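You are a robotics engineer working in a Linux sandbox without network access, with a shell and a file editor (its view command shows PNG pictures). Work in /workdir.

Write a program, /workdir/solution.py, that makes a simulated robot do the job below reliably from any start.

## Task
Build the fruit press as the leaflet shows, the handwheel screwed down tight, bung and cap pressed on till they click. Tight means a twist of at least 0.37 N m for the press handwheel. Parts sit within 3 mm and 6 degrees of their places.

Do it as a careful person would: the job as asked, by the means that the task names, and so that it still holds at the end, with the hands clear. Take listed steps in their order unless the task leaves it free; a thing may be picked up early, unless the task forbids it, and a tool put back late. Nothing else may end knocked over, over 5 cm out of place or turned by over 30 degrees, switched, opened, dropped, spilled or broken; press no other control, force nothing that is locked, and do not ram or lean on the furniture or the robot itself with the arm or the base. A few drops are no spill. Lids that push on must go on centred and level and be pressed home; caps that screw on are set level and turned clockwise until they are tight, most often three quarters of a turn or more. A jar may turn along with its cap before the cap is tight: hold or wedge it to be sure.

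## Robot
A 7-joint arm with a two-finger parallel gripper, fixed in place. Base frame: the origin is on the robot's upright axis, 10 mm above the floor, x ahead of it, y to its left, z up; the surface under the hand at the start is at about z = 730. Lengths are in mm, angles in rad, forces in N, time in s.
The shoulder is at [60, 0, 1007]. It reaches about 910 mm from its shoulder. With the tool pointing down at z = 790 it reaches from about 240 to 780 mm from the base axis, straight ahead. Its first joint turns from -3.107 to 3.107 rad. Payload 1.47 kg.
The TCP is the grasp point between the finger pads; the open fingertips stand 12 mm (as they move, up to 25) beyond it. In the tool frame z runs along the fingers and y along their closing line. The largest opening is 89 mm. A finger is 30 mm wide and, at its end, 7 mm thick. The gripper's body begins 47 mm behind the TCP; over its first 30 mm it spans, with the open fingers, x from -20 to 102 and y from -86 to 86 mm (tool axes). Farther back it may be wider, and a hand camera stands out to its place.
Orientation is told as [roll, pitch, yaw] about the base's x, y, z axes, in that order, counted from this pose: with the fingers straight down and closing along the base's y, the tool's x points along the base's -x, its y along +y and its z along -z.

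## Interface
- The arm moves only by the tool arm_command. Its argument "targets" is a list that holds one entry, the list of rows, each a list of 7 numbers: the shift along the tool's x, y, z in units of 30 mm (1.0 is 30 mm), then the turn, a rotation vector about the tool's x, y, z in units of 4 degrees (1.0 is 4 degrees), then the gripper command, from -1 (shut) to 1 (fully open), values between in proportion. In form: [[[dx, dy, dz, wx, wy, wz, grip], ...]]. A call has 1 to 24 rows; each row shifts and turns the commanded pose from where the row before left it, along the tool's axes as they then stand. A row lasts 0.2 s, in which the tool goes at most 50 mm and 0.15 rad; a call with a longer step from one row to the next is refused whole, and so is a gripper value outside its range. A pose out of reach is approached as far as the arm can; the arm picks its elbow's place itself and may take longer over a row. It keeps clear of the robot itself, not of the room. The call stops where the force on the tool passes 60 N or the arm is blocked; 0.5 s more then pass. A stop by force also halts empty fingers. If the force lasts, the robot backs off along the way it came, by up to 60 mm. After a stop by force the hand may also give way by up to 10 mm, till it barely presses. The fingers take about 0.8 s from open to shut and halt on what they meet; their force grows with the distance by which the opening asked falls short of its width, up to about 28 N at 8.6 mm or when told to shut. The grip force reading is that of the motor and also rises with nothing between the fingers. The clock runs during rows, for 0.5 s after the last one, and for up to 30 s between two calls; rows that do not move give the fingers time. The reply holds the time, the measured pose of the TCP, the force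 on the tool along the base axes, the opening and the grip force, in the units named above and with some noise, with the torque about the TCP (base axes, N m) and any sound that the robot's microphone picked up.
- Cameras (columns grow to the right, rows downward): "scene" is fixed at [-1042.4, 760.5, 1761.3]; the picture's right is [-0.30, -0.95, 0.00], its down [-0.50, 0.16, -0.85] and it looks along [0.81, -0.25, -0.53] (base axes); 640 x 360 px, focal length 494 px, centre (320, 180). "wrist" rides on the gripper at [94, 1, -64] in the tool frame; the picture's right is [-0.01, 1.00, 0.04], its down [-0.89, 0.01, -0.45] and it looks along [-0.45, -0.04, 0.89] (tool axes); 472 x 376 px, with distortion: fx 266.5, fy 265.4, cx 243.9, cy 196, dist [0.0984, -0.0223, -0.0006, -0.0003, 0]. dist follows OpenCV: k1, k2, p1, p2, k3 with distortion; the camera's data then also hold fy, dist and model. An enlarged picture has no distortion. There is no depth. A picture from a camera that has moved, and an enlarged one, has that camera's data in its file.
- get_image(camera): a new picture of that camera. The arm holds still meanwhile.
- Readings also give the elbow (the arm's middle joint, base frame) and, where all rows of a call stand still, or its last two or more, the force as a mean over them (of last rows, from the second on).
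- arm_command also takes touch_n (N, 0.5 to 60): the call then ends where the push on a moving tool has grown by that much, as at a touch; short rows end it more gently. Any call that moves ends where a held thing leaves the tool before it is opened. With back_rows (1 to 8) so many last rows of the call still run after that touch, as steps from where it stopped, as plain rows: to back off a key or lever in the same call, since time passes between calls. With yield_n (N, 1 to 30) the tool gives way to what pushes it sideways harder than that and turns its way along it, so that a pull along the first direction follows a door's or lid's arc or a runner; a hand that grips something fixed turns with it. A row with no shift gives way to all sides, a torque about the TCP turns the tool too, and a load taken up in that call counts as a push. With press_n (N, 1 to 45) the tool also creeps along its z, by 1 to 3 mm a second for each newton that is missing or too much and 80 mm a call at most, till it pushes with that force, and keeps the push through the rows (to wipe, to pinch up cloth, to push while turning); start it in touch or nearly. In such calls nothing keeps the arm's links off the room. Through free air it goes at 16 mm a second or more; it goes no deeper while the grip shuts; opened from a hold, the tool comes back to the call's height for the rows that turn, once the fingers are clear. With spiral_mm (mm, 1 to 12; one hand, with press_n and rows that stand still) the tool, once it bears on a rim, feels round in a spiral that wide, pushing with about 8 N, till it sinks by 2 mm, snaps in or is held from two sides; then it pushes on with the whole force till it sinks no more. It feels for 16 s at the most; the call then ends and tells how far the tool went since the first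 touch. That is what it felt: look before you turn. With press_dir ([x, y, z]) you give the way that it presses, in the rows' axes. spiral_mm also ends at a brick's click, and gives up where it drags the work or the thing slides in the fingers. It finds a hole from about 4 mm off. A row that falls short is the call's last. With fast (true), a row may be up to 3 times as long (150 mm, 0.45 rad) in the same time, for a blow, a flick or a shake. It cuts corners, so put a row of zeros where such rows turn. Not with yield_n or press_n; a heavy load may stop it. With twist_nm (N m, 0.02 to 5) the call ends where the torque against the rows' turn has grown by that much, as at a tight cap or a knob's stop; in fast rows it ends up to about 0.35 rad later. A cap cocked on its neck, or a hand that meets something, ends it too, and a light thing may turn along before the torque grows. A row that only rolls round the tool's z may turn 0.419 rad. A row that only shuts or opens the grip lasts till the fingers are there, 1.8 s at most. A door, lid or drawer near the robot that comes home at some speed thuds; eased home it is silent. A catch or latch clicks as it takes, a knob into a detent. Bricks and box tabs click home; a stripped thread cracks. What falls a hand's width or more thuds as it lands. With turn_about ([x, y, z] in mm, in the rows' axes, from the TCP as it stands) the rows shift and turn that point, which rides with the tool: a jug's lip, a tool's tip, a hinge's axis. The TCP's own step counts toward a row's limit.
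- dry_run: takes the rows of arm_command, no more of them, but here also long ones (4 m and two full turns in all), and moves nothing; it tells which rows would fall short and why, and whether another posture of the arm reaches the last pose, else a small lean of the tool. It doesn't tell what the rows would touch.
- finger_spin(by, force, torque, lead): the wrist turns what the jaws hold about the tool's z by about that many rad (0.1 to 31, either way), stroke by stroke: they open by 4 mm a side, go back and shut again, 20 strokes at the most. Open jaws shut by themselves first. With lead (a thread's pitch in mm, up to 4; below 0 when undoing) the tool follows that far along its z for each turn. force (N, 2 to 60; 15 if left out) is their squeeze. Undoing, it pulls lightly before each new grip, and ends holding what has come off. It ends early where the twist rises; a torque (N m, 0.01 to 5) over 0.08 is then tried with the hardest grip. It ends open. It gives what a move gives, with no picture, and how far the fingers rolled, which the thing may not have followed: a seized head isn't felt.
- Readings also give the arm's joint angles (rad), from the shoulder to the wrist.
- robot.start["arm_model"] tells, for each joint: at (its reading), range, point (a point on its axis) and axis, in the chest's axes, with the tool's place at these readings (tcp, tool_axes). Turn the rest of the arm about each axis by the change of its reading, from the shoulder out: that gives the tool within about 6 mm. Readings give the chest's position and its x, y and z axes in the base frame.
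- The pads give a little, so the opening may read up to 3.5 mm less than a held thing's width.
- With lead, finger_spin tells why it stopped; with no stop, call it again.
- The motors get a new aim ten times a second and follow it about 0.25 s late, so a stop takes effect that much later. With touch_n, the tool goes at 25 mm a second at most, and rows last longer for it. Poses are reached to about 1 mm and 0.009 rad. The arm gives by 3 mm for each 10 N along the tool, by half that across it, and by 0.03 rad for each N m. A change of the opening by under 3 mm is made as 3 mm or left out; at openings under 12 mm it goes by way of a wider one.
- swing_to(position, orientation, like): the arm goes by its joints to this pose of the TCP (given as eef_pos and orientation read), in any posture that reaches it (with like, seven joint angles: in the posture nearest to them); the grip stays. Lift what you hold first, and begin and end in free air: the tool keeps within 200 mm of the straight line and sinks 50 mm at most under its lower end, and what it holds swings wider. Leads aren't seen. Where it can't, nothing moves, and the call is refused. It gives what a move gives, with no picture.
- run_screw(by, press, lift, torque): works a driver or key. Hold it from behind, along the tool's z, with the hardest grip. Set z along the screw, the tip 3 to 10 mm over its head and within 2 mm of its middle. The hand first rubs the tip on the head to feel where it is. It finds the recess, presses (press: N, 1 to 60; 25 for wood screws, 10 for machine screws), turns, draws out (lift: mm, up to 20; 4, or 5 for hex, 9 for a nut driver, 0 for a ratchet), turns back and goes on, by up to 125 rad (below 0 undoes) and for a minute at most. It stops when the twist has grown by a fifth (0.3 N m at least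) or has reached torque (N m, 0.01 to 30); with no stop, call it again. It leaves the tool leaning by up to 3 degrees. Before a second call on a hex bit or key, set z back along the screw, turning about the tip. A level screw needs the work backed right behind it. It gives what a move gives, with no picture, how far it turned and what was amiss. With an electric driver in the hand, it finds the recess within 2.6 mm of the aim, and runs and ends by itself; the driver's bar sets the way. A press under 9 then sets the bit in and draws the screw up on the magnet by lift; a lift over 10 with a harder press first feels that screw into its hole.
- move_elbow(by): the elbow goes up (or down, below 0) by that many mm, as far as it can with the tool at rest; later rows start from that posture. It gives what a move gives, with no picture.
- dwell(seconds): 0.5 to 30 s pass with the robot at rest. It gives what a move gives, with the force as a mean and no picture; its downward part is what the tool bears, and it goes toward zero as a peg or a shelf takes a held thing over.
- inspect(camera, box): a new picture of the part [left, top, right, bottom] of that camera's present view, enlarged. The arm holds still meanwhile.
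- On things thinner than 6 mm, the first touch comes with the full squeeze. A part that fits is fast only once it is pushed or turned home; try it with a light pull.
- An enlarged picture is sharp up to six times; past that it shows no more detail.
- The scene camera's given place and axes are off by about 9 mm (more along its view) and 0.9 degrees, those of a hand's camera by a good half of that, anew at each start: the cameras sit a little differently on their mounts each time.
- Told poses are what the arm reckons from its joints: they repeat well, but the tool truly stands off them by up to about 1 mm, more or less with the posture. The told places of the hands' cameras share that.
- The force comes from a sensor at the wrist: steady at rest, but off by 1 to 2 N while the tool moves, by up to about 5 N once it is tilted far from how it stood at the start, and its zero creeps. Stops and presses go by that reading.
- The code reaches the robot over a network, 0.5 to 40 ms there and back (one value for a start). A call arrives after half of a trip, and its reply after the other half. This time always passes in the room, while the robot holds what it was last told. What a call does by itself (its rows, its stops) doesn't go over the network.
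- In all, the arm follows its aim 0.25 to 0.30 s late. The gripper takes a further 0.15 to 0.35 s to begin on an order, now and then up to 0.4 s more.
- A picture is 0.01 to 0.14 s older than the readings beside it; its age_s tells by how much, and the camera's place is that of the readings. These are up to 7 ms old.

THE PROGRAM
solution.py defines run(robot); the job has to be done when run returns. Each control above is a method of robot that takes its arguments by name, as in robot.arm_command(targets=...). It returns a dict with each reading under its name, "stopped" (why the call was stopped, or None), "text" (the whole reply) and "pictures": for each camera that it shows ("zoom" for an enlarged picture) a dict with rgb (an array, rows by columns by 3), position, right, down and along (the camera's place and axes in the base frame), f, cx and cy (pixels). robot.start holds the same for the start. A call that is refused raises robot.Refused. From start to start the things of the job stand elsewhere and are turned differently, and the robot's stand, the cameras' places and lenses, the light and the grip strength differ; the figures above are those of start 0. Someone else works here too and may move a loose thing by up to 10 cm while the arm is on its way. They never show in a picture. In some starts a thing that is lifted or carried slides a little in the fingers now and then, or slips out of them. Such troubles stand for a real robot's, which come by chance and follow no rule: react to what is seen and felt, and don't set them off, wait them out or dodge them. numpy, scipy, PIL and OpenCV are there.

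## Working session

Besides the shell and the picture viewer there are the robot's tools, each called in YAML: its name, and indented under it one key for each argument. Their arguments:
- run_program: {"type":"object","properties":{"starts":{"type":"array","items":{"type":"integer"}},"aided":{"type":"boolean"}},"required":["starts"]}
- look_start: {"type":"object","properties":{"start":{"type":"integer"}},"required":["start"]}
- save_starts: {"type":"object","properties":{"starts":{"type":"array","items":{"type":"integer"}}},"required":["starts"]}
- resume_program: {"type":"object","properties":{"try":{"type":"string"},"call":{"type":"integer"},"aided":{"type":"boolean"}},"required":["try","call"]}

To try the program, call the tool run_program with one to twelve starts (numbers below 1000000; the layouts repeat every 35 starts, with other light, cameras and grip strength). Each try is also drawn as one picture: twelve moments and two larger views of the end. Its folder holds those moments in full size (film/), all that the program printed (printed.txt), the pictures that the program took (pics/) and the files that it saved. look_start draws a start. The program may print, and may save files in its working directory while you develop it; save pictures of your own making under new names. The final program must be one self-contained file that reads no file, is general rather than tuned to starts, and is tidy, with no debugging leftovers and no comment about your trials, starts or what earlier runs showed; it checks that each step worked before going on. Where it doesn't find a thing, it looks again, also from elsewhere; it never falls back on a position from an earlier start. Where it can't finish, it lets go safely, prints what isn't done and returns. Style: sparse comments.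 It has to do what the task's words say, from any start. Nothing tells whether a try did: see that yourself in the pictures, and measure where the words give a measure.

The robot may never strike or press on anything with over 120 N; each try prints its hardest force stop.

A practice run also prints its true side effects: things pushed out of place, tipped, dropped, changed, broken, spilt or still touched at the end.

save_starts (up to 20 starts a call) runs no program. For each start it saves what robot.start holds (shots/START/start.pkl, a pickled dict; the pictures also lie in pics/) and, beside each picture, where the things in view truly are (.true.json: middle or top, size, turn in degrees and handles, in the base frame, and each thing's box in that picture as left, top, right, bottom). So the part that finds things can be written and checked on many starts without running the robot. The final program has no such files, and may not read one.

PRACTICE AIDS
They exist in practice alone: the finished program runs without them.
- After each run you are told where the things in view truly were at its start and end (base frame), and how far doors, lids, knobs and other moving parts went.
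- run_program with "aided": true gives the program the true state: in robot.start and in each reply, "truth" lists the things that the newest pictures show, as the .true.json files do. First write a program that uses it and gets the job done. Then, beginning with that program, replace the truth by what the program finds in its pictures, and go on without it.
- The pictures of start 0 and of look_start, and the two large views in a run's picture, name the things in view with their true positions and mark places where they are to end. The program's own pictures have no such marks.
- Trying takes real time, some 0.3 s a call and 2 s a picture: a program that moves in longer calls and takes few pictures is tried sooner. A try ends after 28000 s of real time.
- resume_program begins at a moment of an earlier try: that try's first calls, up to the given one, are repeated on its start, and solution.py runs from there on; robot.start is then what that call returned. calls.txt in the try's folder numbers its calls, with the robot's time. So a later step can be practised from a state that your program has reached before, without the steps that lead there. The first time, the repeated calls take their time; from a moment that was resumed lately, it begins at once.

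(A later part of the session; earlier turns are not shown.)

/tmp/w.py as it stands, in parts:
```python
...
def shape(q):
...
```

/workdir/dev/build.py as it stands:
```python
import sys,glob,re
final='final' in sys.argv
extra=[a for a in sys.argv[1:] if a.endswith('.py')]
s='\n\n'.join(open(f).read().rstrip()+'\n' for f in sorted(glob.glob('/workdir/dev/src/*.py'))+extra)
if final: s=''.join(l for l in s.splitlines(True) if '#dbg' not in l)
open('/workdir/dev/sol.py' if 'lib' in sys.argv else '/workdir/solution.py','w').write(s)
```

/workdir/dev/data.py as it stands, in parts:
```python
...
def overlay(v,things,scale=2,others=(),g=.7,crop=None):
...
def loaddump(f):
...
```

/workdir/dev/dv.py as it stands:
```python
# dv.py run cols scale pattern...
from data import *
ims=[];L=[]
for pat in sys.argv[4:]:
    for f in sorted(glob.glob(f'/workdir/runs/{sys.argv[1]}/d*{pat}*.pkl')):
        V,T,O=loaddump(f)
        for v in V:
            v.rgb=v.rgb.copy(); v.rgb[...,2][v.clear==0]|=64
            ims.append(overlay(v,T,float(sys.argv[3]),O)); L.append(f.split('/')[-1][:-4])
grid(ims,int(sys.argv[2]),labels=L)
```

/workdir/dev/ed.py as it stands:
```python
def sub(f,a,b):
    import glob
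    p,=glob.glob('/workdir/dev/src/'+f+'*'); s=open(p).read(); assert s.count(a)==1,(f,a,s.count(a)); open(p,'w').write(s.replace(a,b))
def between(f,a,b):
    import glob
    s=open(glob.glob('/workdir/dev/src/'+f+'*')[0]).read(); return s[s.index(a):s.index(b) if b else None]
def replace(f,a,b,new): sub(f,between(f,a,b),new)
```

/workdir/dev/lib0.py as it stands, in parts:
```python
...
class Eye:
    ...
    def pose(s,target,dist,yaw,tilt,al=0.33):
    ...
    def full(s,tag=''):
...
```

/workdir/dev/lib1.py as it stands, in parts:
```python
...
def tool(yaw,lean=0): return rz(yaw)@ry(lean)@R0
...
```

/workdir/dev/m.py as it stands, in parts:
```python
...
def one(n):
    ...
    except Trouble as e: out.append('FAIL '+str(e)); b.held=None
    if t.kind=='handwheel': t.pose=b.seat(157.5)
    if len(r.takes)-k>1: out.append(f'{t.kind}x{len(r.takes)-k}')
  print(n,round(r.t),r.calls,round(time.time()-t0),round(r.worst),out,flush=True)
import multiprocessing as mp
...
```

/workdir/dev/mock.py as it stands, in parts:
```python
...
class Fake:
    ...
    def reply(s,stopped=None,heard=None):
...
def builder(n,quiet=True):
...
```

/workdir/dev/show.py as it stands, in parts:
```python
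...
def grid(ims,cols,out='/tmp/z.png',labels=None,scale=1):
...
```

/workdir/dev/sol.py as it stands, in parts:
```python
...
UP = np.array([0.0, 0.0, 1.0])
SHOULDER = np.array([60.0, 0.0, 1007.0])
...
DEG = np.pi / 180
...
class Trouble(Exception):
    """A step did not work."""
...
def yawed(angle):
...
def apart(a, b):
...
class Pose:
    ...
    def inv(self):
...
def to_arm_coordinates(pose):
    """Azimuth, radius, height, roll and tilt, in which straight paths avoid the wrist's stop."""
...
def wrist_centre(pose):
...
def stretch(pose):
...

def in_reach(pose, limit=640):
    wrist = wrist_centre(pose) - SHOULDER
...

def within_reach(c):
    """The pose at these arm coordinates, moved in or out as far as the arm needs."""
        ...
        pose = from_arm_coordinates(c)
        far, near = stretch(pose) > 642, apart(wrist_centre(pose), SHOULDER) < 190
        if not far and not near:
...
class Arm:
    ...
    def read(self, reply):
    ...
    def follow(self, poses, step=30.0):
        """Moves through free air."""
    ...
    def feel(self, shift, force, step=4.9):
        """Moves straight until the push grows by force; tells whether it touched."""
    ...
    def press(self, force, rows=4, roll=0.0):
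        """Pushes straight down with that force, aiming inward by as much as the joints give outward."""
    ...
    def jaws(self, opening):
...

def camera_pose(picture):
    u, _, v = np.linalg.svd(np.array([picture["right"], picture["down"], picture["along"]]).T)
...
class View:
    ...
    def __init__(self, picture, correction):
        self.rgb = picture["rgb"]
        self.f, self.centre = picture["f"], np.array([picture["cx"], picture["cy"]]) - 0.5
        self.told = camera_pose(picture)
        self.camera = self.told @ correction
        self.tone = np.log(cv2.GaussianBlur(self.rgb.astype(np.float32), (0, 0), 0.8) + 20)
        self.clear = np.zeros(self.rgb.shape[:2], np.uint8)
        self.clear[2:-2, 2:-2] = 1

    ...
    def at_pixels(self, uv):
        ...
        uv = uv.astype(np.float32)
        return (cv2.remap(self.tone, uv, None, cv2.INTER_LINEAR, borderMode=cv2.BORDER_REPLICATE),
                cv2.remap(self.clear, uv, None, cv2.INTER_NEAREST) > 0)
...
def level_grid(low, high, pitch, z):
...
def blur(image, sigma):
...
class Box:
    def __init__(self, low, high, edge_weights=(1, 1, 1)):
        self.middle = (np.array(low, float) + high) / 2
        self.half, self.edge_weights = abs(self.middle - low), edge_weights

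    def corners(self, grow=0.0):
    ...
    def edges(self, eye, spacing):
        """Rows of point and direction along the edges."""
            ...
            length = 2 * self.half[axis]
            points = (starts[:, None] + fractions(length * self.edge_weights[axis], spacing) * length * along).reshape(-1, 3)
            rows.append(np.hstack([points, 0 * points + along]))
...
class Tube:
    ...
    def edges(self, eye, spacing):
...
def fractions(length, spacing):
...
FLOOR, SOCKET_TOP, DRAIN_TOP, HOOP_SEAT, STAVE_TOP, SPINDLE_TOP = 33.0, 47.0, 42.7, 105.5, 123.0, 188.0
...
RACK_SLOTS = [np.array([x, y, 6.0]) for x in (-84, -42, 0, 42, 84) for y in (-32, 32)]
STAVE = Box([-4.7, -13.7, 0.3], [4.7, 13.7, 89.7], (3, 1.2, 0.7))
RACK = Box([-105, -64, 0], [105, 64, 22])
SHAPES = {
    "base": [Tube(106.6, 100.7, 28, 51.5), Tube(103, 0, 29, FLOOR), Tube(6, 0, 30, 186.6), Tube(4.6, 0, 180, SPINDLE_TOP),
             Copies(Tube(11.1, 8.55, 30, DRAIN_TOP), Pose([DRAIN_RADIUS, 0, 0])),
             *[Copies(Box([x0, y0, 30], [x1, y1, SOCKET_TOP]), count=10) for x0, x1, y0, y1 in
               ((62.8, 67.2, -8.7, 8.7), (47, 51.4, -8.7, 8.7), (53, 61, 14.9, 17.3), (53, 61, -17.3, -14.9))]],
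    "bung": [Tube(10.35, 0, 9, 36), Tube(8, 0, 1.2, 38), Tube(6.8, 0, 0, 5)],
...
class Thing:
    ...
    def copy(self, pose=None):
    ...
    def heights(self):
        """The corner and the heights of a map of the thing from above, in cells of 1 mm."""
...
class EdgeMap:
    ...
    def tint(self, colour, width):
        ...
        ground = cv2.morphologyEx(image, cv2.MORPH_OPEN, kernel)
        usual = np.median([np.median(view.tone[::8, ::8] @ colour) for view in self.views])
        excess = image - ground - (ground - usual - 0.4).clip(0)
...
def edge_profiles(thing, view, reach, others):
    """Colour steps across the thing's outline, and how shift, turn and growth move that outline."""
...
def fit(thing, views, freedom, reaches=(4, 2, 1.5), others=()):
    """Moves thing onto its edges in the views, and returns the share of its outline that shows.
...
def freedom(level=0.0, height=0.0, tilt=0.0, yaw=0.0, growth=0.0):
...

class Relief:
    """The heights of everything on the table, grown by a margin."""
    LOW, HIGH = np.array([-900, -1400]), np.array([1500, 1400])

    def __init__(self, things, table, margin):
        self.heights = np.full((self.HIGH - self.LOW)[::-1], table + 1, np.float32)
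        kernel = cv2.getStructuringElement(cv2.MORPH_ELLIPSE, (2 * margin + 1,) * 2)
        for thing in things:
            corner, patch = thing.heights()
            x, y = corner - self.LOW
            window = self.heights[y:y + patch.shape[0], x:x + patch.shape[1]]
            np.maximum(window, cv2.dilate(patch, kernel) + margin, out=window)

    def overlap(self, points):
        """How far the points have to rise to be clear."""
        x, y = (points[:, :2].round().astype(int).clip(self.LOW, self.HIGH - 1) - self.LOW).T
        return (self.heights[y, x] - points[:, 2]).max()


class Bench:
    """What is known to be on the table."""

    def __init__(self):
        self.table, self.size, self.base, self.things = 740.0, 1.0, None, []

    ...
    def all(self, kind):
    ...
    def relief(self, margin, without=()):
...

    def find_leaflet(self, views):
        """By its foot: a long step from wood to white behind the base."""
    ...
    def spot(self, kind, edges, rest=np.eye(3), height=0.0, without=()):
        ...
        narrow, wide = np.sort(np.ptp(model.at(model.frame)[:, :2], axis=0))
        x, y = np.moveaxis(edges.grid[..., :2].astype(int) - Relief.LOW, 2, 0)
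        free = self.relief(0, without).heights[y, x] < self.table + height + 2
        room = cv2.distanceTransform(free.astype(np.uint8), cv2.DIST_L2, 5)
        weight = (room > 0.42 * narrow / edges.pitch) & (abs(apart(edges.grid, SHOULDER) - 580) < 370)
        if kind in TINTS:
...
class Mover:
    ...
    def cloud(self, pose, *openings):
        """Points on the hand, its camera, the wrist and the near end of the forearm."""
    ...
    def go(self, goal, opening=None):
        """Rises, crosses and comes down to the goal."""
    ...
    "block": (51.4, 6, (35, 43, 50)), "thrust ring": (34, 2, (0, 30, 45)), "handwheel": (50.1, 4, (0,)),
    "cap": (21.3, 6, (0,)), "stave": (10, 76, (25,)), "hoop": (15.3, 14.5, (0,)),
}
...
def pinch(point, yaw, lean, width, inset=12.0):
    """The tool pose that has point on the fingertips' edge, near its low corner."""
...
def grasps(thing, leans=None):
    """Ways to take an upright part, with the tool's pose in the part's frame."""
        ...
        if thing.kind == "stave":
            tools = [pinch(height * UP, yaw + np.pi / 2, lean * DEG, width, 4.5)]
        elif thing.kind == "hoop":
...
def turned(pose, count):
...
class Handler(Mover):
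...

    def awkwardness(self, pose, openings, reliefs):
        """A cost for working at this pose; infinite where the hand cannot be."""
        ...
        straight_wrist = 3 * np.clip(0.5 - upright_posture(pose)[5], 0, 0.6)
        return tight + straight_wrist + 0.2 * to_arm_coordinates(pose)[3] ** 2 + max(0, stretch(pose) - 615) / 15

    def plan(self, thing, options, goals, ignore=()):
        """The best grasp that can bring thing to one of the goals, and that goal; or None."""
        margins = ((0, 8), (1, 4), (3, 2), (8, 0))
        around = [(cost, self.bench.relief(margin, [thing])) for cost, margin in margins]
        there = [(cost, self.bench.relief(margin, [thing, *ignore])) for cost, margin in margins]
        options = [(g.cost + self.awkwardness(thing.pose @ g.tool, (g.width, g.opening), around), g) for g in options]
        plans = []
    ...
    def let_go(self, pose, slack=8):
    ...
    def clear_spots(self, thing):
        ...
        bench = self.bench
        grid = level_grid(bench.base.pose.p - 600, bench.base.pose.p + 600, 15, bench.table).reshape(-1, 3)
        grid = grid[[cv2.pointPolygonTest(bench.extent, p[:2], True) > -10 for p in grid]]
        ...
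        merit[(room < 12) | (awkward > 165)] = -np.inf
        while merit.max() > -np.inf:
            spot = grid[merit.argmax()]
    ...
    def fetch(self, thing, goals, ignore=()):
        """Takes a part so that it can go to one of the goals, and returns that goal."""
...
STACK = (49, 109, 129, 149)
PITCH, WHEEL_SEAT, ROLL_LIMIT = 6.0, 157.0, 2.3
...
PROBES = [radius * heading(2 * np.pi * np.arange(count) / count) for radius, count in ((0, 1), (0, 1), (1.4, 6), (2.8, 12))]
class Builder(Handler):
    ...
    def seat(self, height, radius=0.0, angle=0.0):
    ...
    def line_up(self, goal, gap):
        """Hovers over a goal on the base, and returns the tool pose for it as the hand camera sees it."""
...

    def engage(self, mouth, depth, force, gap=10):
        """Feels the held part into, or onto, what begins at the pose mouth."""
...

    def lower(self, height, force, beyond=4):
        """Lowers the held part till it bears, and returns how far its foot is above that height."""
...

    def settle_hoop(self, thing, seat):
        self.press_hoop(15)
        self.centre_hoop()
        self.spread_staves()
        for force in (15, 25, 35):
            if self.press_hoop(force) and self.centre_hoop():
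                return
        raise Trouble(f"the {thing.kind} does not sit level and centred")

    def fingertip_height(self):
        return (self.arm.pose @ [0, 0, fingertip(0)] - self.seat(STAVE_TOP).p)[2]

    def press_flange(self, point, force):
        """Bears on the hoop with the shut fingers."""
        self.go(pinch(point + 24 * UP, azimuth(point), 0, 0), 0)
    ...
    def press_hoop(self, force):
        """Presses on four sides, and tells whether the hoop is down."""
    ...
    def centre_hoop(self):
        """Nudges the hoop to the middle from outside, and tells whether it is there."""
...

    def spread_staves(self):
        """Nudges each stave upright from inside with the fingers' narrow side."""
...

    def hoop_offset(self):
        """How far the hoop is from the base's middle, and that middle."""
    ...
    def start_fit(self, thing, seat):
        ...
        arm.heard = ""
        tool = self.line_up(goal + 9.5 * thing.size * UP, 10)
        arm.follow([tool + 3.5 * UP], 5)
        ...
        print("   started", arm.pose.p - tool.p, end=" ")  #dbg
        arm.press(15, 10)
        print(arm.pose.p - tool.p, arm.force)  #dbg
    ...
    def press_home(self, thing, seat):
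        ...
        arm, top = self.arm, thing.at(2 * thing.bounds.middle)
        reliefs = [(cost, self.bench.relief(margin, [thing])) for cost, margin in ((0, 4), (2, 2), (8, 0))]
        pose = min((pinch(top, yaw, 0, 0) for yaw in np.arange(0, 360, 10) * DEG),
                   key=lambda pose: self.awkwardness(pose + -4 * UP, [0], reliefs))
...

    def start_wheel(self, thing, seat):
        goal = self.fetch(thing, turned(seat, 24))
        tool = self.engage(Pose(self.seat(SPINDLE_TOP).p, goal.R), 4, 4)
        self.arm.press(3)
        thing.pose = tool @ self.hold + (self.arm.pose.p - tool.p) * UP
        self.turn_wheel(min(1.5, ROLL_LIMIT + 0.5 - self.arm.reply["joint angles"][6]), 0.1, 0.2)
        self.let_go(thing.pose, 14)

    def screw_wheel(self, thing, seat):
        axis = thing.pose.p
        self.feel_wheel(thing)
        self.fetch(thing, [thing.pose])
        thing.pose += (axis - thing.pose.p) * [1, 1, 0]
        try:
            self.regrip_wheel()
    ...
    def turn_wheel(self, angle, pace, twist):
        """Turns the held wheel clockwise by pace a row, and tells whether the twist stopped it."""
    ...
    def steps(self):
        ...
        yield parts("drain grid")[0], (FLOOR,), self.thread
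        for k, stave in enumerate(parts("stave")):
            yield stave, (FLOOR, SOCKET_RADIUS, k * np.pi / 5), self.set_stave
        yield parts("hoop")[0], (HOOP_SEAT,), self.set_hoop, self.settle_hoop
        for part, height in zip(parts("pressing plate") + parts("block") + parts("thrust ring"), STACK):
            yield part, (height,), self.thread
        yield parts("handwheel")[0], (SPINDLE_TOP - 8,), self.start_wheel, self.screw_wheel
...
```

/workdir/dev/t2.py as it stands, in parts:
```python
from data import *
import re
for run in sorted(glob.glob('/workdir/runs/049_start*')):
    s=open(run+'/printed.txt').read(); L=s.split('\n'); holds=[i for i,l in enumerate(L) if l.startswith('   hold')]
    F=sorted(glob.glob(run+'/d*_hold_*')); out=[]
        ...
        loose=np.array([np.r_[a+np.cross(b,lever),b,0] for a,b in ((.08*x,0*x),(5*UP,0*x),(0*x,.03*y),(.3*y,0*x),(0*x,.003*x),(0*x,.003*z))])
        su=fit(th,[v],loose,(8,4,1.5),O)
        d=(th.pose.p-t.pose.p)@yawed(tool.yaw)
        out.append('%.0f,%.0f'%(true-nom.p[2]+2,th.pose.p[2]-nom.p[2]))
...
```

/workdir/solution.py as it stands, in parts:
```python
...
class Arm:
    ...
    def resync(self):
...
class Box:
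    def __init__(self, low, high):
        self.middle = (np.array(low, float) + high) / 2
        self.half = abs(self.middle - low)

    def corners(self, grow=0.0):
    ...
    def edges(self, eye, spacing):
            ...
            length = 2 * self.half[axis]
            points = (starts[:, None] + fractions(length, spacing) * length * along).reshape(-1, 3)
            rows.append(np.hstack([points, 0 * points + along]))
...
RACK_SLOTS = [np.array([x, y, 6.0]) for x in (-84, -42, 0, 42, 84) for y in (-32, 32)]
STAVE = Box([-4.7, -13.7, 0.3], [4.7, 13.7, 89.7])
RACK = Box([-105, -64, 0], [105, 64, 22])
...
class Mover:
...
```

```bash
cd /workdir/dev && python3 - <<'E'
s=open('t2.py').read()
s=s.replace("        su=fit(th,[v],loose,(8,4,1.5),O)\n","        th=Thing('top',nom,O[0].size); su=fit(th,[v],freedom(height=5),(8,4,2))\n").replace("import re\n","import re\nSHAPES['top']=[Box([-4,-13.7,89.6],[4,13.7,89.7],(4,0,0))]\n")
open('t3.py','w').write(s)
E
python3 t3.py
```

```text
_start0 -1,-4 -1,3 -1,2 -1,2 2,10 -3,-4 -0,2 -5,3 -0,-3 1,12
start15 0,2 1,-1 0,0 -0,-1 -0,-3 0,-0 -0,-1 -0,-1 -1,-1 -1,-1
_start2 -0,-0 -0,-1 1,-0 -1,-1 -0,-2 -4,-2 -3,-1 -2,-1 -3,-0 -3,-1
start24 
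start27 2,6 -0,-3 -0,-1 -1,-2 0,-3 -1,-1 -0,-2 0,-2 0,-1 -0,-1
start29 0,-3 0,-3 -0,-3 -0,-2 0,-3 0,-1 -3,-7 -1,-3 -0,1 -1,2
_start3 -8,-10 0,-2 -1,-2 -4,-8 0,-2 1,2 2,0 -0,-2 -1,-1 1,0 1,-1
start33 -1,-2 -1,-4 -1,-3 0,-2 -1,-4
start34 -0,-1 2,0 2,0 0,-1 1,-1 1,-1 1,0 0,-1 0,-1 0,-1
_start5 
_start7 -1,4 0,-0 -0,3 -0,1 -1,-12 -1,-2 -0,-2 -1,1 -1,1 -2,-2
_start8 -1,2 -1,-3 0,2 -2,-4 -1,4 -10,-2 -0,1 1,-2 -1,2 0,-2 1,-2
```

```bash
cd /workdir/dev && cat > t1.py <<'E'
from data import *
SHAPES['top']=[Box([-4,-13.7,89.6],[4,13.7,89.7],(4,0,0))]
ims=[]
for r in ('0','7','27'):
    for f in sorted(glob.glob(f'/workdir/runs/049_start{r}/d*hold_stave.pkl')):
        V,T,O=loaddump(f); v=V[0]; t=T[0]
        nom=min((v.tool@g.tool.inv() for g in grasps(t)),key=lambda p:np.linalg.norm(p.R-t.pose.R))
        th=Thing('top',nom,O[0].size); n=len(edge_profiles(th,v,8,())[0]); fit(th,[v],freedom(height=5),(8,4,2))
        if abs(th.pose.p[2]-nom.p[2])>5.5:
            print(f[-40:],n,th.pose.p-nom.p); v.rgb=v.rgb.copy(); v.rgb[...,2][v.clear==0]|=64; im=overlay(v,[th],1); ims.append(im[:,160:320].copy())
grid(ims[:7],7)
E
python3 t1.py
```

```text
kdir/runs/049_start0/d028_hold_stave.pkl 42 [0.  0.  9.8]
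kdir/runs/049_start0/d045_hold_stave.pkl 38 [ 0.   0.  12.2]
kdir/runs/049_start7/d026_hold_stave.pkl 60 [  0.    0.  -11.6]
dir/runs/049_start27/d012_hold_stave.pkl 80 [0.  0.  5.9]
```

View /tmp/z.png

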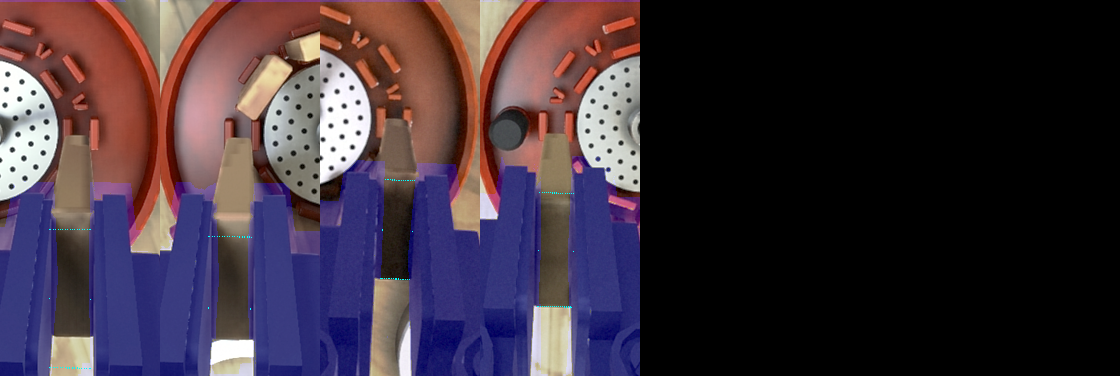

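```bash
cd /workdir/dev && grep -n "tone\b" *.py | grep -v "^sol\|^lib\|^e[0-9]\|^cal" | head; cat mock.py; cat > t1.py <<'E'
from ed import *
sub('d_','''    def __init__(self, low, high, edge_weights=(1, 1, 1)):
        self.middle = (np.array(low, float) + high) / 2
        self.half, self.edge_weights = abs(self.middle - low), edge_weights
''','''    def __init__(self, low, high):
        self.middle = (np.array(low, float) + high) / 2
        self.half = abs(self.middle - low)
''')
sub('d_','fractions(length * self.edge_weights[axis], spacing) * length * along','fractions(length, spacing) * length * along')
sub('d_','[4.7, 13.7, 89.7], (3, 1.2, 0.7))','[4.7, 13.7, 89.7])')
sub('c_','''        self.rgb = picture["rgb"]
''','''        self.rgb = picture["rgb"]  #dbg
''')
sub('c_','''        self.tone = np.log(cv2.GaussianBlur(self.rgb.astype(np.float32), (0, 0), 0.8) + 20)
        self.clear = np.zeros(self.rgb.shape[:2], np.uint8)
''','''        self.packed = np.uint16(TONE_STEPS * np.log(blur(np.float32(picture["rgb"]), 0.8) + 20))
        self.clear = np.zeros(self.packed.shape[:2], np.uint8)
''')
sub('c_','cv2.remap(self.tone, uv, None, cv2.INTER_LINEAR, borderMode=cv2.BORDER_REPLICATE),','np.float32(cv2.remap(self.packed, uv, None, cv2.INTER_LINEAR, borderMode=cv2.BORDER_REPLICATE)) / TONE_STEPS,')
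sub('c_','def camera_pose(picture):','TONE_STEPS = 10000\n\n\ndef camera_pose(picture):')
sub('e_','np.median(view.tone[::8, ::8] @ colour) for view in self.views])','np.median(view.packed[::8, ::8] @ colour) for view in self.views]) / TONE_STEPS')
replace('f_','class Relief:','class Bench:','''class Relief:
    """The heights of everything on the table, grown by a margin."""

    def __init__(self, things, table, margin):
        maps = [thing.heights() for thing in things]
        corners = np.array([[0, 0]] + [corner + far for corner, patch in maps for far in (-1, np.add(patch.shape[::-1], 1))])
        self.low, self.high = corners.min(0), corners.max(0) + 1
        self.heights = np.full((self.high - self.low)[::-1], table + 1, np.float32)
        kernel = cv2.getStructuringElement(cv2.MORPH_ELLIPSE, (2 * margin + 1,) * 2)
        for corner, patch in maps:
            x, y = corner - self.low
            window = self.heights[y:y + patch.shape[0], x:x + patch.shape[1]]
            np.maximum(window, cv2.dilate(patch, kernel) + margin, out=window)

    def at(self, points):
        cells = points[..., :2].round().astype(int).clip(self.low, self.high - 1) - self.low
        return self.heights[cells[..., 1], cells[..., 0]]

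    def overlap(self, points):
        """How far the points have to rise to be clear."""
        return (self.at(points) - points[:, 2]).max()


''')
sub('f_','''        x, y = np.moveaxis(edges.grid[..., :2].astype(int) - Relief.LOW, 2, 0)
        free = self.relief(0, without).heights[y, x] < self.table + height + 2
        room = cv2.distanceTransform(free.astype(np.uint8), cv2.DIST_L2, 5)
        weight = (room > 0.42 * narrow / edges.pitch) &''','''        weight = (self.room(edges.grid, without) > 0.42 * narrow) &''')
sub('f_','''    def find_leaflet(''','''    def room(self, grid, without):
        """How far each point of a level grid is from the nearest thing."""
        free = self.relief(1, without).at(grid) < self.table + 2
        return cv2.distanceTransform(np.uint8(free), cv2.DIST_L2, 5) * apart(grid[0, 0], grid[0, 1])

    def find_leaflet(''')
replace('h_','        grid = level_grid(bench.base.pose.p - 600','        while merit.max()','''        grid = level_grid(bench.base.pose.p - 600, bench.base.pose.p + 600, 5, bench.table)
        room = bench.room(grid, [thing]).ravel() - thing.bounds.half[:2].max()
        grid = grid.reshape(-1, 3)
        inside = np.array([cv2.pointPolygonTest(bench.extent, p[:2], True) for p in grid])
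        awkward = abs(apart(grid, SHOULDER) - 530)
        merit = room.clip(None, 75) + 0.4 * inside.clip(None, 70) - 0.2 * awkward - 0.04 * apart(grid, thing.middle)
        merit[(room < 12) | (awkward > 165) | (inside < 20)] = -np.inf
''')
sub('h_','lean * DEG, width, 4.5)]','lean * DEG, width, 0)]')
sub('h_','"stave": (10, 76, (25,))','"stave": (10, 77, (25,))')
replace('i_','    def engage(','    def lower(','''    def engage(self, mouth, depth, force, gap=14):
        """Feels the held part into, or onto, what begins at the pose mouth."""
        arm = self.arm
        for offsets in PROBES:
            tool, clear = self.line_up(mouth, gap), 12
            arm.follow([tool + gap * UP, tool + clear * UP], 14)
            for offset in offsets:
                arm.follow([tool + offset + clear * UP], 5)
                touched = (  #dbg
                arm.feel(-(clear + depth) * UP, force, 1.5)
                )  #dbg
                print("   probe", offset, arm.pose.p[2] >= tool.p[2] - 0.6 * depth, (arm.pose.p - tool.p) @ yawed(tool.yaw), arm.force)  #dbg
                if arm.pose.p[2] < tool.p[2] - 0.6 * depth:
                    return
                clear = arm.pose.p[2] - tool.p[2] + 6
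                arm.follow([tool + offset + clear * UP], 8)
        raise Trouble(f"the {self.held.kind} would not go in")

    def set_on(self, mouth, depth):
        """Lowers the held part onto what begins at the pose mouth, and returns how far it sank."""
        arm = self.arm
        tool = self.line_up(mouth, 14)
        arm.follow([tool + 6 * UP], 5)
        arm.feel(-(6 + depth) * UP, 4.5, 1.2)
        print("   started", arm.pose.p - tool.p)  #dbg
        return tool

''')
sub('i_','and returns how far it sank."""','and returns the tool pose for that."""')
replace('i_','        tool = self.line_up(goal + 9.5','        arm.press(15, 10)','''        tool = self.set_on(goal + 9.5 * thing.size * UP, 4)
''')
replace('i_','    def start_wheel(','    def screw_wheel(','''    def start_wheel(self, thing, seat):
        """Turns the wheel onto the spindle until the thread holds it."""
        arm = self.arm
        goal = self.fetch(thing, turned(seat, 24))
        for _ in range(3):
            tool = self.set_on(Pose(self.seat(SPINDLE_TOP).p, goal.R), 4)
            arm.press(3)
            thing.pose = tool @ self.hold + (arm.pose.p - tool.p) * UP
            self.turn_wheel(min(1.5, ROLL_LIMIT + 0.5 - arm.reply["joint angles"][6]), 0.1, 0.2)
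            if arm.pose.p[2] < tool.p[2] - 4 or arm.feel(5 * UP, 3, 1):
                return self.let_go(thing.pose, 14)
        raise Trouble("the handwheel does not take the thread")

''')
replace('i_','    def settle_hoop(','    def fingertip_height(','''    def settle_hoop(self, thing, seat):
        for force in (15, 15, 25, 35):
            level = self.press_hoop(force)
            self.centre_hoop()
            self.right_staves()
            if level and np.linalg.norm(self.hoop_offset()[0]) < 3 and self.centre_hoop():
                return
        raise Trouble(f"the {thing.kind} does not sit level and centred")

    def recheck_hoop(self, thing, seat):
        if np.linalg.norm(self.hoop_offset()[0]) > 1.9 and not self.centre_hoop():
            raise Trouble(f"the {thing.kind} has pushed the hoop off centre")

''')
replace('i_','    def spread_staves(','    def hoop_offset(','''    def right_staves(self):
        """Squeezes each stave against the hoop, which brings back any that leans inward."""
        arm, bench, width = self.arm, self.bench, 16.5 * self.bench.size
        reliefs = self.graded_reliefs(bench.all("stave") + bench.all("hoop"))
        for angle in np.arange(10) * np.pi / 5:
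            spot = self.seat(STAVE_TOP - 8, 60.5, angle)
            poses = [pinch(spot.p, spot.yaw + side * np.pi / 2, lean * DEG, width) for side in (-1, 1) for lean in (30, 38)]
            pose = min(poses, key=lambda pose: self.awkwardness(pose, [width + 24], reliefs))
            self.go(pose + 24 * UP, width + 24)
            if arm.feel(-24 * UP, 4, 3) and arm.pose.p[2] > pose.p[2] + 4:
                raise Trouble("the fingers do not get over the hoop")
            arm.jaws(width)
            print("   pinch %.1f" % (arm.width - width), arm.force @ spot.R)  #dbg
            arm.jaws(width + 18)
            arm.follow([pose + 24 * UP], 6)

''')
sub('i_','''        reliefs = [(cost, self.bench.relief(margin, [thing])) for cost, margin in ((0, 4), (2, 2), (8, 0))]
''','''        reliefs = self.graded_reliefs([thing])
''')
sub('h_','''        margins = ((0, 8), (1, 4), (3, 2), (8, 0))
        around = [(cost, self.bench.relief(margin, [thing])) for cost, margin in margins]
        there = [(cost, self.bench.relief(margin, [thing, *ignore])) for cost, margin in margins]
''','''        around, there = self.graded_reliefs([thing]), self.graded_reliefs([thing, *ignore])
''')
sub('h_','''    def awkwardness(''','''    def graded_reliefs(self, without):
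        """Reliefs with ever smaller margins, each with the cost of coming that close."""
        return [(cost, self.bench.relief(margin, without)) for cost, margin in ((0, 8), (1, 4), (3, 2), (8, 0))]

    def awkwardness(''')
sub('i_','''        for k, stave in enumerate(parts("stave")):''','''        for k, stave in enumerate(sorted(parts("stave"), key=lambda stave: apart(stave.middle, self.seat(0).p))):''')
sub('i_','''        for part, height in zip(parts("pressing plate") + parts("block") + parts("thrust ring"), STACK):
''','''        yield parts("pressing plate")[0], (STACK[0],), self.thread, self.recheck_hoop
        for part, height in zip(parts("block") + parts("thrust ring"), STACK[1:]):
''')
E
python3 t1.py
```

```text
from data import *
import sol
class Fake:
    class Refused(Exception): pass
    def __init__(s,n):
        s.start=pickle.load(open(f'/workdir/shots/{n}/start.pkl','rb')); s.pose=Pose(s.start['eef_pos'],FINGERS_DOWN); s.w=89; s.t=0; s.calls=0; s.grab=0; s.b=None; s.worst=0
    def reply(s,stopped=None,heard=None):
        s.calls+=1
        return dict(t=round(s.t),eef_pos=s.pose.p.tolist(),orientation=Rotation.from_matrix(s.pose.R@FINGERS_DOWN).as_euler('xyz'),width=s.w,ft_force=[0,0,0],moment=[0,0,0],stopped=stopped,heard=heard,text='',**{'joint angles':[0]*7,'elbow':[100,0,1290]})
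    def arm_command(s,targets,**o):
        assert 1<=len(targets[0])<=24
        for r in targets[0]:
            r=np.array(r); assert np.linalg.norm(r[:3])*30<=50 and (np.linalg.norm(r[3:6])*4*DEG<=.15 or not r[3:5].any()) and abs(r[6])<=1
            s.pose=s.pose@Pose(r[:3]*30,turn(r[3:6]*4*DEG)); s.t+=.2; s.w=max((r[6]+1)*44.5,s.grab if r[6]==-1 else 0)
            s.worst=max(s.worst,stretch(s.pose))
            if 'touch_n' in o and s.b.held and ((s.pose@s.b.hold)@(s.b.held.frame*s.b.held.size))[:,2].min()<s.b.bench.table: return s.reply('as much as was asked')
        s.t+=.5; return s.reply(heard='click' if 'press_n' in o else None)
    def dry_run(s,targets): assert len(targets[0])<=24; s.calls+=1; return dict(text='')
    def swing_to(s,**k): return s.reply()
    def dwell(s,**k): return s.reply()
def builder(n,quiet=True):
    r=Fake(n); b=Builder(r); r.b=b; B=b.bench; T=loadfound(n)
    B.base=T[0]; B.size=B.base.size; B.table=T[1].pose.p[2]; rack=T[2]
    B.things=T[:2]+[Thing('rack',rack.pose,B.size)]+[Thing('stave',Pose(rack.at(q),rack.pose.R),B.size) for q in RACK_SLOTS]+T[3:]
    B.extent=cv2.convexHull(np.vstack([t.at(t.frame)[:,:2] for t in B.things]).astype(np.float32))
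    az=azimuth(B.base.pose.p); r.pose=Pose(polar(az,500,1140),hand_axes(az)); b.arm.read(r.reply()); b.arm.resync()
    b.camera.zoom=lambda *a:None; sol.fit=lambda *a,**k:.5; sol.dump=lambda *a:None
    if quiet: sol.print=lambda *a,**k:None
    take=b.take
    def t2(thing,g): r.grab=g.width; take(thing,g); r.takes.append((thing.kind,g))
    b.take=t2; r.takes=[]
    return b,r
```

```bash
cd /workdir/dev && cat > t1.py <<'E'
from ed import *
sub('i_','''                touched = (  #dbg
''','')
sub('i_','''                )  #dbg
''','')
E
python3 t1.py; python3 - <<'E'
s=open('m.py').read()
s=s.replace("    if t.kind=='handwheel'","""    if t.kind=='hoop':
      aw=b.awkwardness; C=[]; b.awkwardness=lambda *a:(C.append(aw(*a)),C[-1])[1]; b.right_staves(); b.awkwardness=aw; out.append('p%.1f'%np.reshape(C,(10,4)).min(1).max())
    if t.kind=='handwheel'""").replace("round(r.t),r.calls,round(time.time()-t0),round(r.worst),out,flush=True","round(r.worst),*out,end=' | ',flush=True")
open('m.py','w').write(s)
E
cd ..; python3 dev/build.py lib; time OMP_NUM_THREADS=1 OPENBLAS_NUM_THREADS=1 python3 dev/m.py
```

```text
0 615 bungx3 p1.9 | 1 614 bungx3 p1.8 handwheelx2 | 2 620 bungx3 p2.8 handwheelx2 | 3 640 bungx3 p2.7 hoopx2 handwheelx2 | 4 573 bungx2 p2.8 | 5 617 bungx2 p2.8 | 8 570 bungx2 p2.8 | 7 630 bungx3 p2.8 capx2 | 11 613 bungx2 p4.3 capx2 | 10 609 bungx3 p2.7 | 12 624 bungx3 p2.8 handwheelx2 | 13 633 bungx2 p2.8 | 15 616 bungx2 p2.8 | 14 605 bungx3 p2.8 | 17 632 bungx2 p1.8 | 18 608 bungx2 p2.8 | 19 633 bungx3 p1.8 | 20 632 bungx3 p2.8 | 21 637 bungx3 p2.8 | 22 613 bungx2 p2.8 | 25 625 bungx2 p2.8 | 23 608 bungx3 stavex2 p2.8 | 26 598 bungx2 p2.8 | 27 638 bungx3 p2.8 capx2 | 28 610 bungx3 p2.8 handwheelx2 | 30 615 bungx3 p1.8 | 31 592 bungx3 p2.8 | 32 600 bungx2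 p2.8 | 33 636 bungx3 stavex2 FAIL no grip was found for the stave stavex5 FAIL no grip was found for the stave stavex5 pinf handwheelx2 | 
real	2m53.039s
user	5m27.024s
sys	0m4.438s
```

```bash
cd /workdir/dev && cat > t1.py <<'E'
from mock import *
b,r=builder(33); B=b.bench
print(B.base.pose.p,B.size,B.things[1].pose.p,B.things[1].size)
st=B.all('stave')[0]; g=next(grasps(st))
for k in range(10):
    o=[]
    for goal in turned(b.seat(FLOOR,57,k*np.pi/5),2):
        p=goal@g.tool; w=wrist_centre(p)-SHOULDER; c=b.cloud(p,10,17)
        o.append(f"{in_reach(p)} {np.hypot(*w[:2]):.0f} {np.linalg.norm(w):.0f} roll {to_arm_coordinates(p)[3]:.2f} "+str([t.kind for t in B.things[1:] if t.kind!='stave' and Relief([t],B.table,0).overlap(c)>0]))
    print(k,o)
E
python3 t1.py; python3 m.py 33 2>&1 | grep -c plan;  python3 m.py 33 2>&1 | grep plan | sed -n 5,24p
```

```text
[ 360.7 -295.   745.6] 0.9503355905497672 [ 573.5 -385.7  745.7] 0.9395833333333333
0 ['True 393 410 roll -2.32 []', 'True 240 251 roll 0.86 []']
1 ['True 312 328 roll -1.62 []', 'True 307 323 roll 1.58 []']
2 ['True 242 254 roll -0.90 []', 'True 389 406 roll 2.29 []']
3 ['False 226 233 roll -0.21 []', 'False 451 467 roll 2.94 []']
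4 ['True 267 274 roll 0.43 []', 'False 478 493 roll -2.74 []']
5 ['True 339 348 roll 1.02 []', 'True 465 478 roll -2.17 []']
6 ['True 412 423 roll 1.58 []', 'True 415 427 roll -1.61 []']
7 ['True 463 476 roll 2.14 []', 'True 343 353 roll -1.05 []']
8 ['False 478 493 roll 2.70 []', 'True 271 278 roll -0.46 []']
9 ['False 454 470 roll -2.98 []', 'False 227 234 roll 0.17 []']
31
   plan 0.5 [ -0.3 405.6 850.1  -0.3   0.    0. ] [ -0.4 573.6 844.4  -0.2   0.    0. ]
   plan 2.0 [ -0.4 563.  842.   -0.2  -0.1  -0.4] [ -0.7 372.3 873.2   0.9   0.3  -0.3]
   plan 2.2 [ -0.3 454.2 847.7  -0.2  -0.1  -0.4] [ -0.8 367.  873.2   1.6   0.4   0. ]
   plan 2.2 [ -0.2 407.7 847.7  -0.4  -0.2  -0.4] [ -0.8 371.4 873.2  -0.9  -0.3  -0.3]
   plan 0.5 [ -0.2 475.3 850.1  -0.3   0.    0. ] [ -0.2 607.7 844.4   0.2   0.    0. ]
   plan 0.5 [ -0.2 607.7 844.4   0.2   0.    0. ] [ -0.2 607.7 844.4   0.2   0.    0. ]
   plan 0.5 [ -0.2 607.7 844.4   0.2   0.    0. ] [ -0.2 607.7 844.4   0.2   0.    0. ]
   plan 0.5 [ -0.2 607.7 844.4   0.2   0.    0. ] [ -0.2 607.7 844.4   0.2   0.    0. ]
   plan 0.5 [ -0.2 607.7 844.4   0.2   0.    0. ] [ -0.2 607.7 844.4   0.2   0.    0. ]
   plan 2.6 [ -0.1 423.5 847.7  -0.5  -0.2  -0.4] [ -0.9 430.3 873.2   0.4   0.2  -0.4]
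   plan 1.9 [ -0.1 478.9 847.7  -0.4  -0.2  -0.4] [ -0.9 459.9 873.2   1.    0.4  -0.2]
   plan 2.1 [ -0.  442.4 847.7  -0.5  -0.2  -0.4] [ -0.8 475.4 873.2   1.6   0.4   0. ]
   plan 1.8 [ -0.1 495.7 847.7  -0.5  -0.2  -0.4] [ -0.7 461.1 873.2  -1.   -0.4  -0.2]
   plan 2.4 [  0.1 463.9 847.7  -0.6  -0.2  -0.4] [ -0.6 432.1 873.2  -0.5  -0.2  -0.4]
   plan 0.6 [ -0.  524.3 850.1  -0.5   0.    0. ] [ -0.3 574.8 844.4  -0.2   0.    0. ]
   plan 0.5 [ -0.3 574.8 844.4  -0.2   0.    0. ] [ -0.3 574.8 844.4  -0.2   0.    0. ]
   plan 0.5 [ -0.3 574.8 844.4  -0.2   0.    0. ] [ -0.3 574.8 844.4  -0.2   0.    0. ]
   plan 0.5 [ -0.3 574.8 844.4  -0.2   0.    0. ] [ -0.3 574.8 844.4  -0.2   0.    0. ]
   plan 0.5 [ -0.3 574.8 844.4  -0.2   0.    0. ] [ -0.3 574.8 844.4  -0.2   0.    0. ]
   plan 0.5 [ -1.4 471.3 785.    0.1   0.    0. ] [ -0.9 421.2 885.1   0.1   0.    0. ]
```

```bash
cd /workdir/dev && cat > t1.py <<'E'
from ed import *
replace('a_','def in_reach(','def within_reach(','''def in_reach(pose):
    return 200 < stretch(pose) < 640 and apart(wrist_centre(pose), SHOULDER) > 180 and abs(to_arm_coordinates(pose)[3]) < 2.55


''')
sub('a_','apart(wrist_centre(pose), SHOULDER) < 190','apart(wrist_centre(pose), SHOULDER) < 180')
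sub('h_','max(0, stretch(pose) - 615) / 15','max(0, abs(stretch(pose) - 430) - 185) / 15')
E
python3 t1.py; cd ..; python3 dev/build.py lib; OMP_NUM_THREADS=1 python3 dev/m.py 33 23; python3 dev/build.py; cd dev; ls ../runs/049_start33 | grep look;  python3 dv.py 049_start33 3 0.85 $(ls ../runs/049_start33 | grep look_stave | head -1 | cut -c2-9)
```

```text
33 636 bungx3 p5.7 handwheelx2 | 23 608 bungx3 p2.8 | d001_look_bung.pkl
d028_look_stave.pkl
d030_look_stave.pkl
d032_look_stave.pkl
```

View /tmp/z.png

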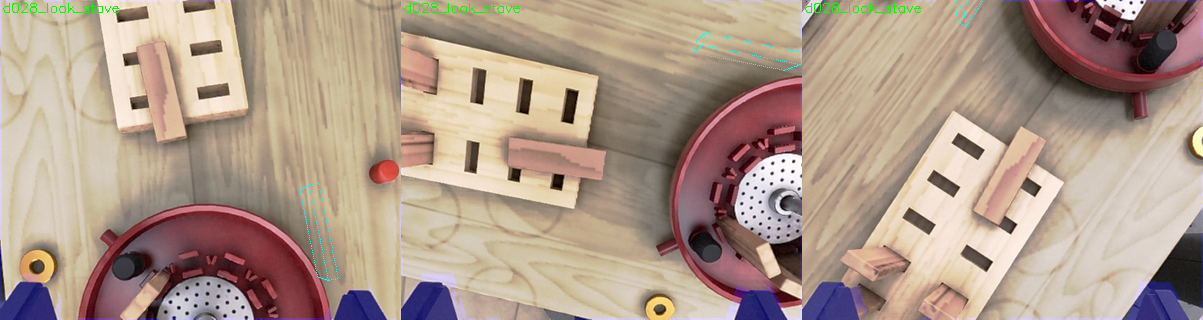

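```bash
cd /workdir && cat dev/build.py; cat > dev/e17.py <<'E'


def run(robot):
    b = Builder(robot); arm = b.arm
    b.take_stock(); B = b.bench
    rnd = np.random.default_rng(int(abs(B.base.pose.p[0]) * 10))
    S = list(b.steps()); k = rnd.integers(0, 6)
    def drop(step):
        thing, seat = step[0], b.seat(*step[1])
        if thing.kind == "stave": goals, ig, up = turned(seat, 2), [B.base, *B.all("stave")], 100
        else: goals, ig, up = turned(b.seat(SPINDLE_TOP), 24), [], 10
        goal = b.fetch(thing, goals, ig)
        poses = b.route(goal @ b.hold.inv() + up * UP, [arm.width])
        b.rise(poses[0].p[2] - arm.aim.p[2])
        rows = arm.rows(poses[1:], 34, 0.14)
        n = int(rnd.uniform(0.05, 1 if thing.kind == "stave" else 0.7) * len(rows)) + 1
        rows = rows[:n]
        for r in rows[-3:]: r[6] = min(1, (arm.width + 12) / 44.5 - 1)
        try: arm.send(rows)
        except Dropped: pass
        arm.resync(); near = arm.pose @ b.hold @ thing.bounds.middle; b.held = None; B.things.remove(thing)
        print("DROP", thing.kind, n, near - B.table * UP)
        near = near * [1, 1, 0] + B.table * UP; thing.pose = Pose(near)
        views = [b.camera.zoom(near, 180) for _ in b.standpoints(near, 340, [(2.3, .3), (.8, .3), (0, 0), (-.8, .3), (-2.3, .3)])]
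        dump("drop", views, [thing], B.things)
    try:
        b.fit_part(*S[1])
        for s in S[2:2 + k]: b.fit_part(*s)
        for i in [2 + k] + list(rnd.permutation([12, 13, 14, 16, 17, 18])[:3]):
            try: drop(S[i])
            except Trouble as t:
                print("trouble", t)
                if b.held: arm.jaws(60); b.held = None
                b.go_neutral()
    except Trouble as t: print("end", t)
    print(" " * 2900)
E
python3 dev/build.py dev/e17.py; tail -3 solution.py; df -h /workdir | tail -1
```

```text
import sys,glob,re
final='final' in sys.argv
extra=[a for a in sys.argv[1:] if a.endswith('.py')]
s='\n\n'.join(open(f).read().rstrip()+'\n' for f in sorted(glob.glob('/workdir/dev/src/*.py'))+extra)
if final: s=''.join(l for l in s.splitlines(True) if '#dbg' not in l)
open('/workdir/dev/sol.py' if 'lib' in sys.argv else '/workdir/solution.py','w').write(s)
                b.go_neutral()
    except Trouble as t: print("end", t)
    print(" " * 2900)
/dev/vda        252G  4.5G   77G   6% /
```

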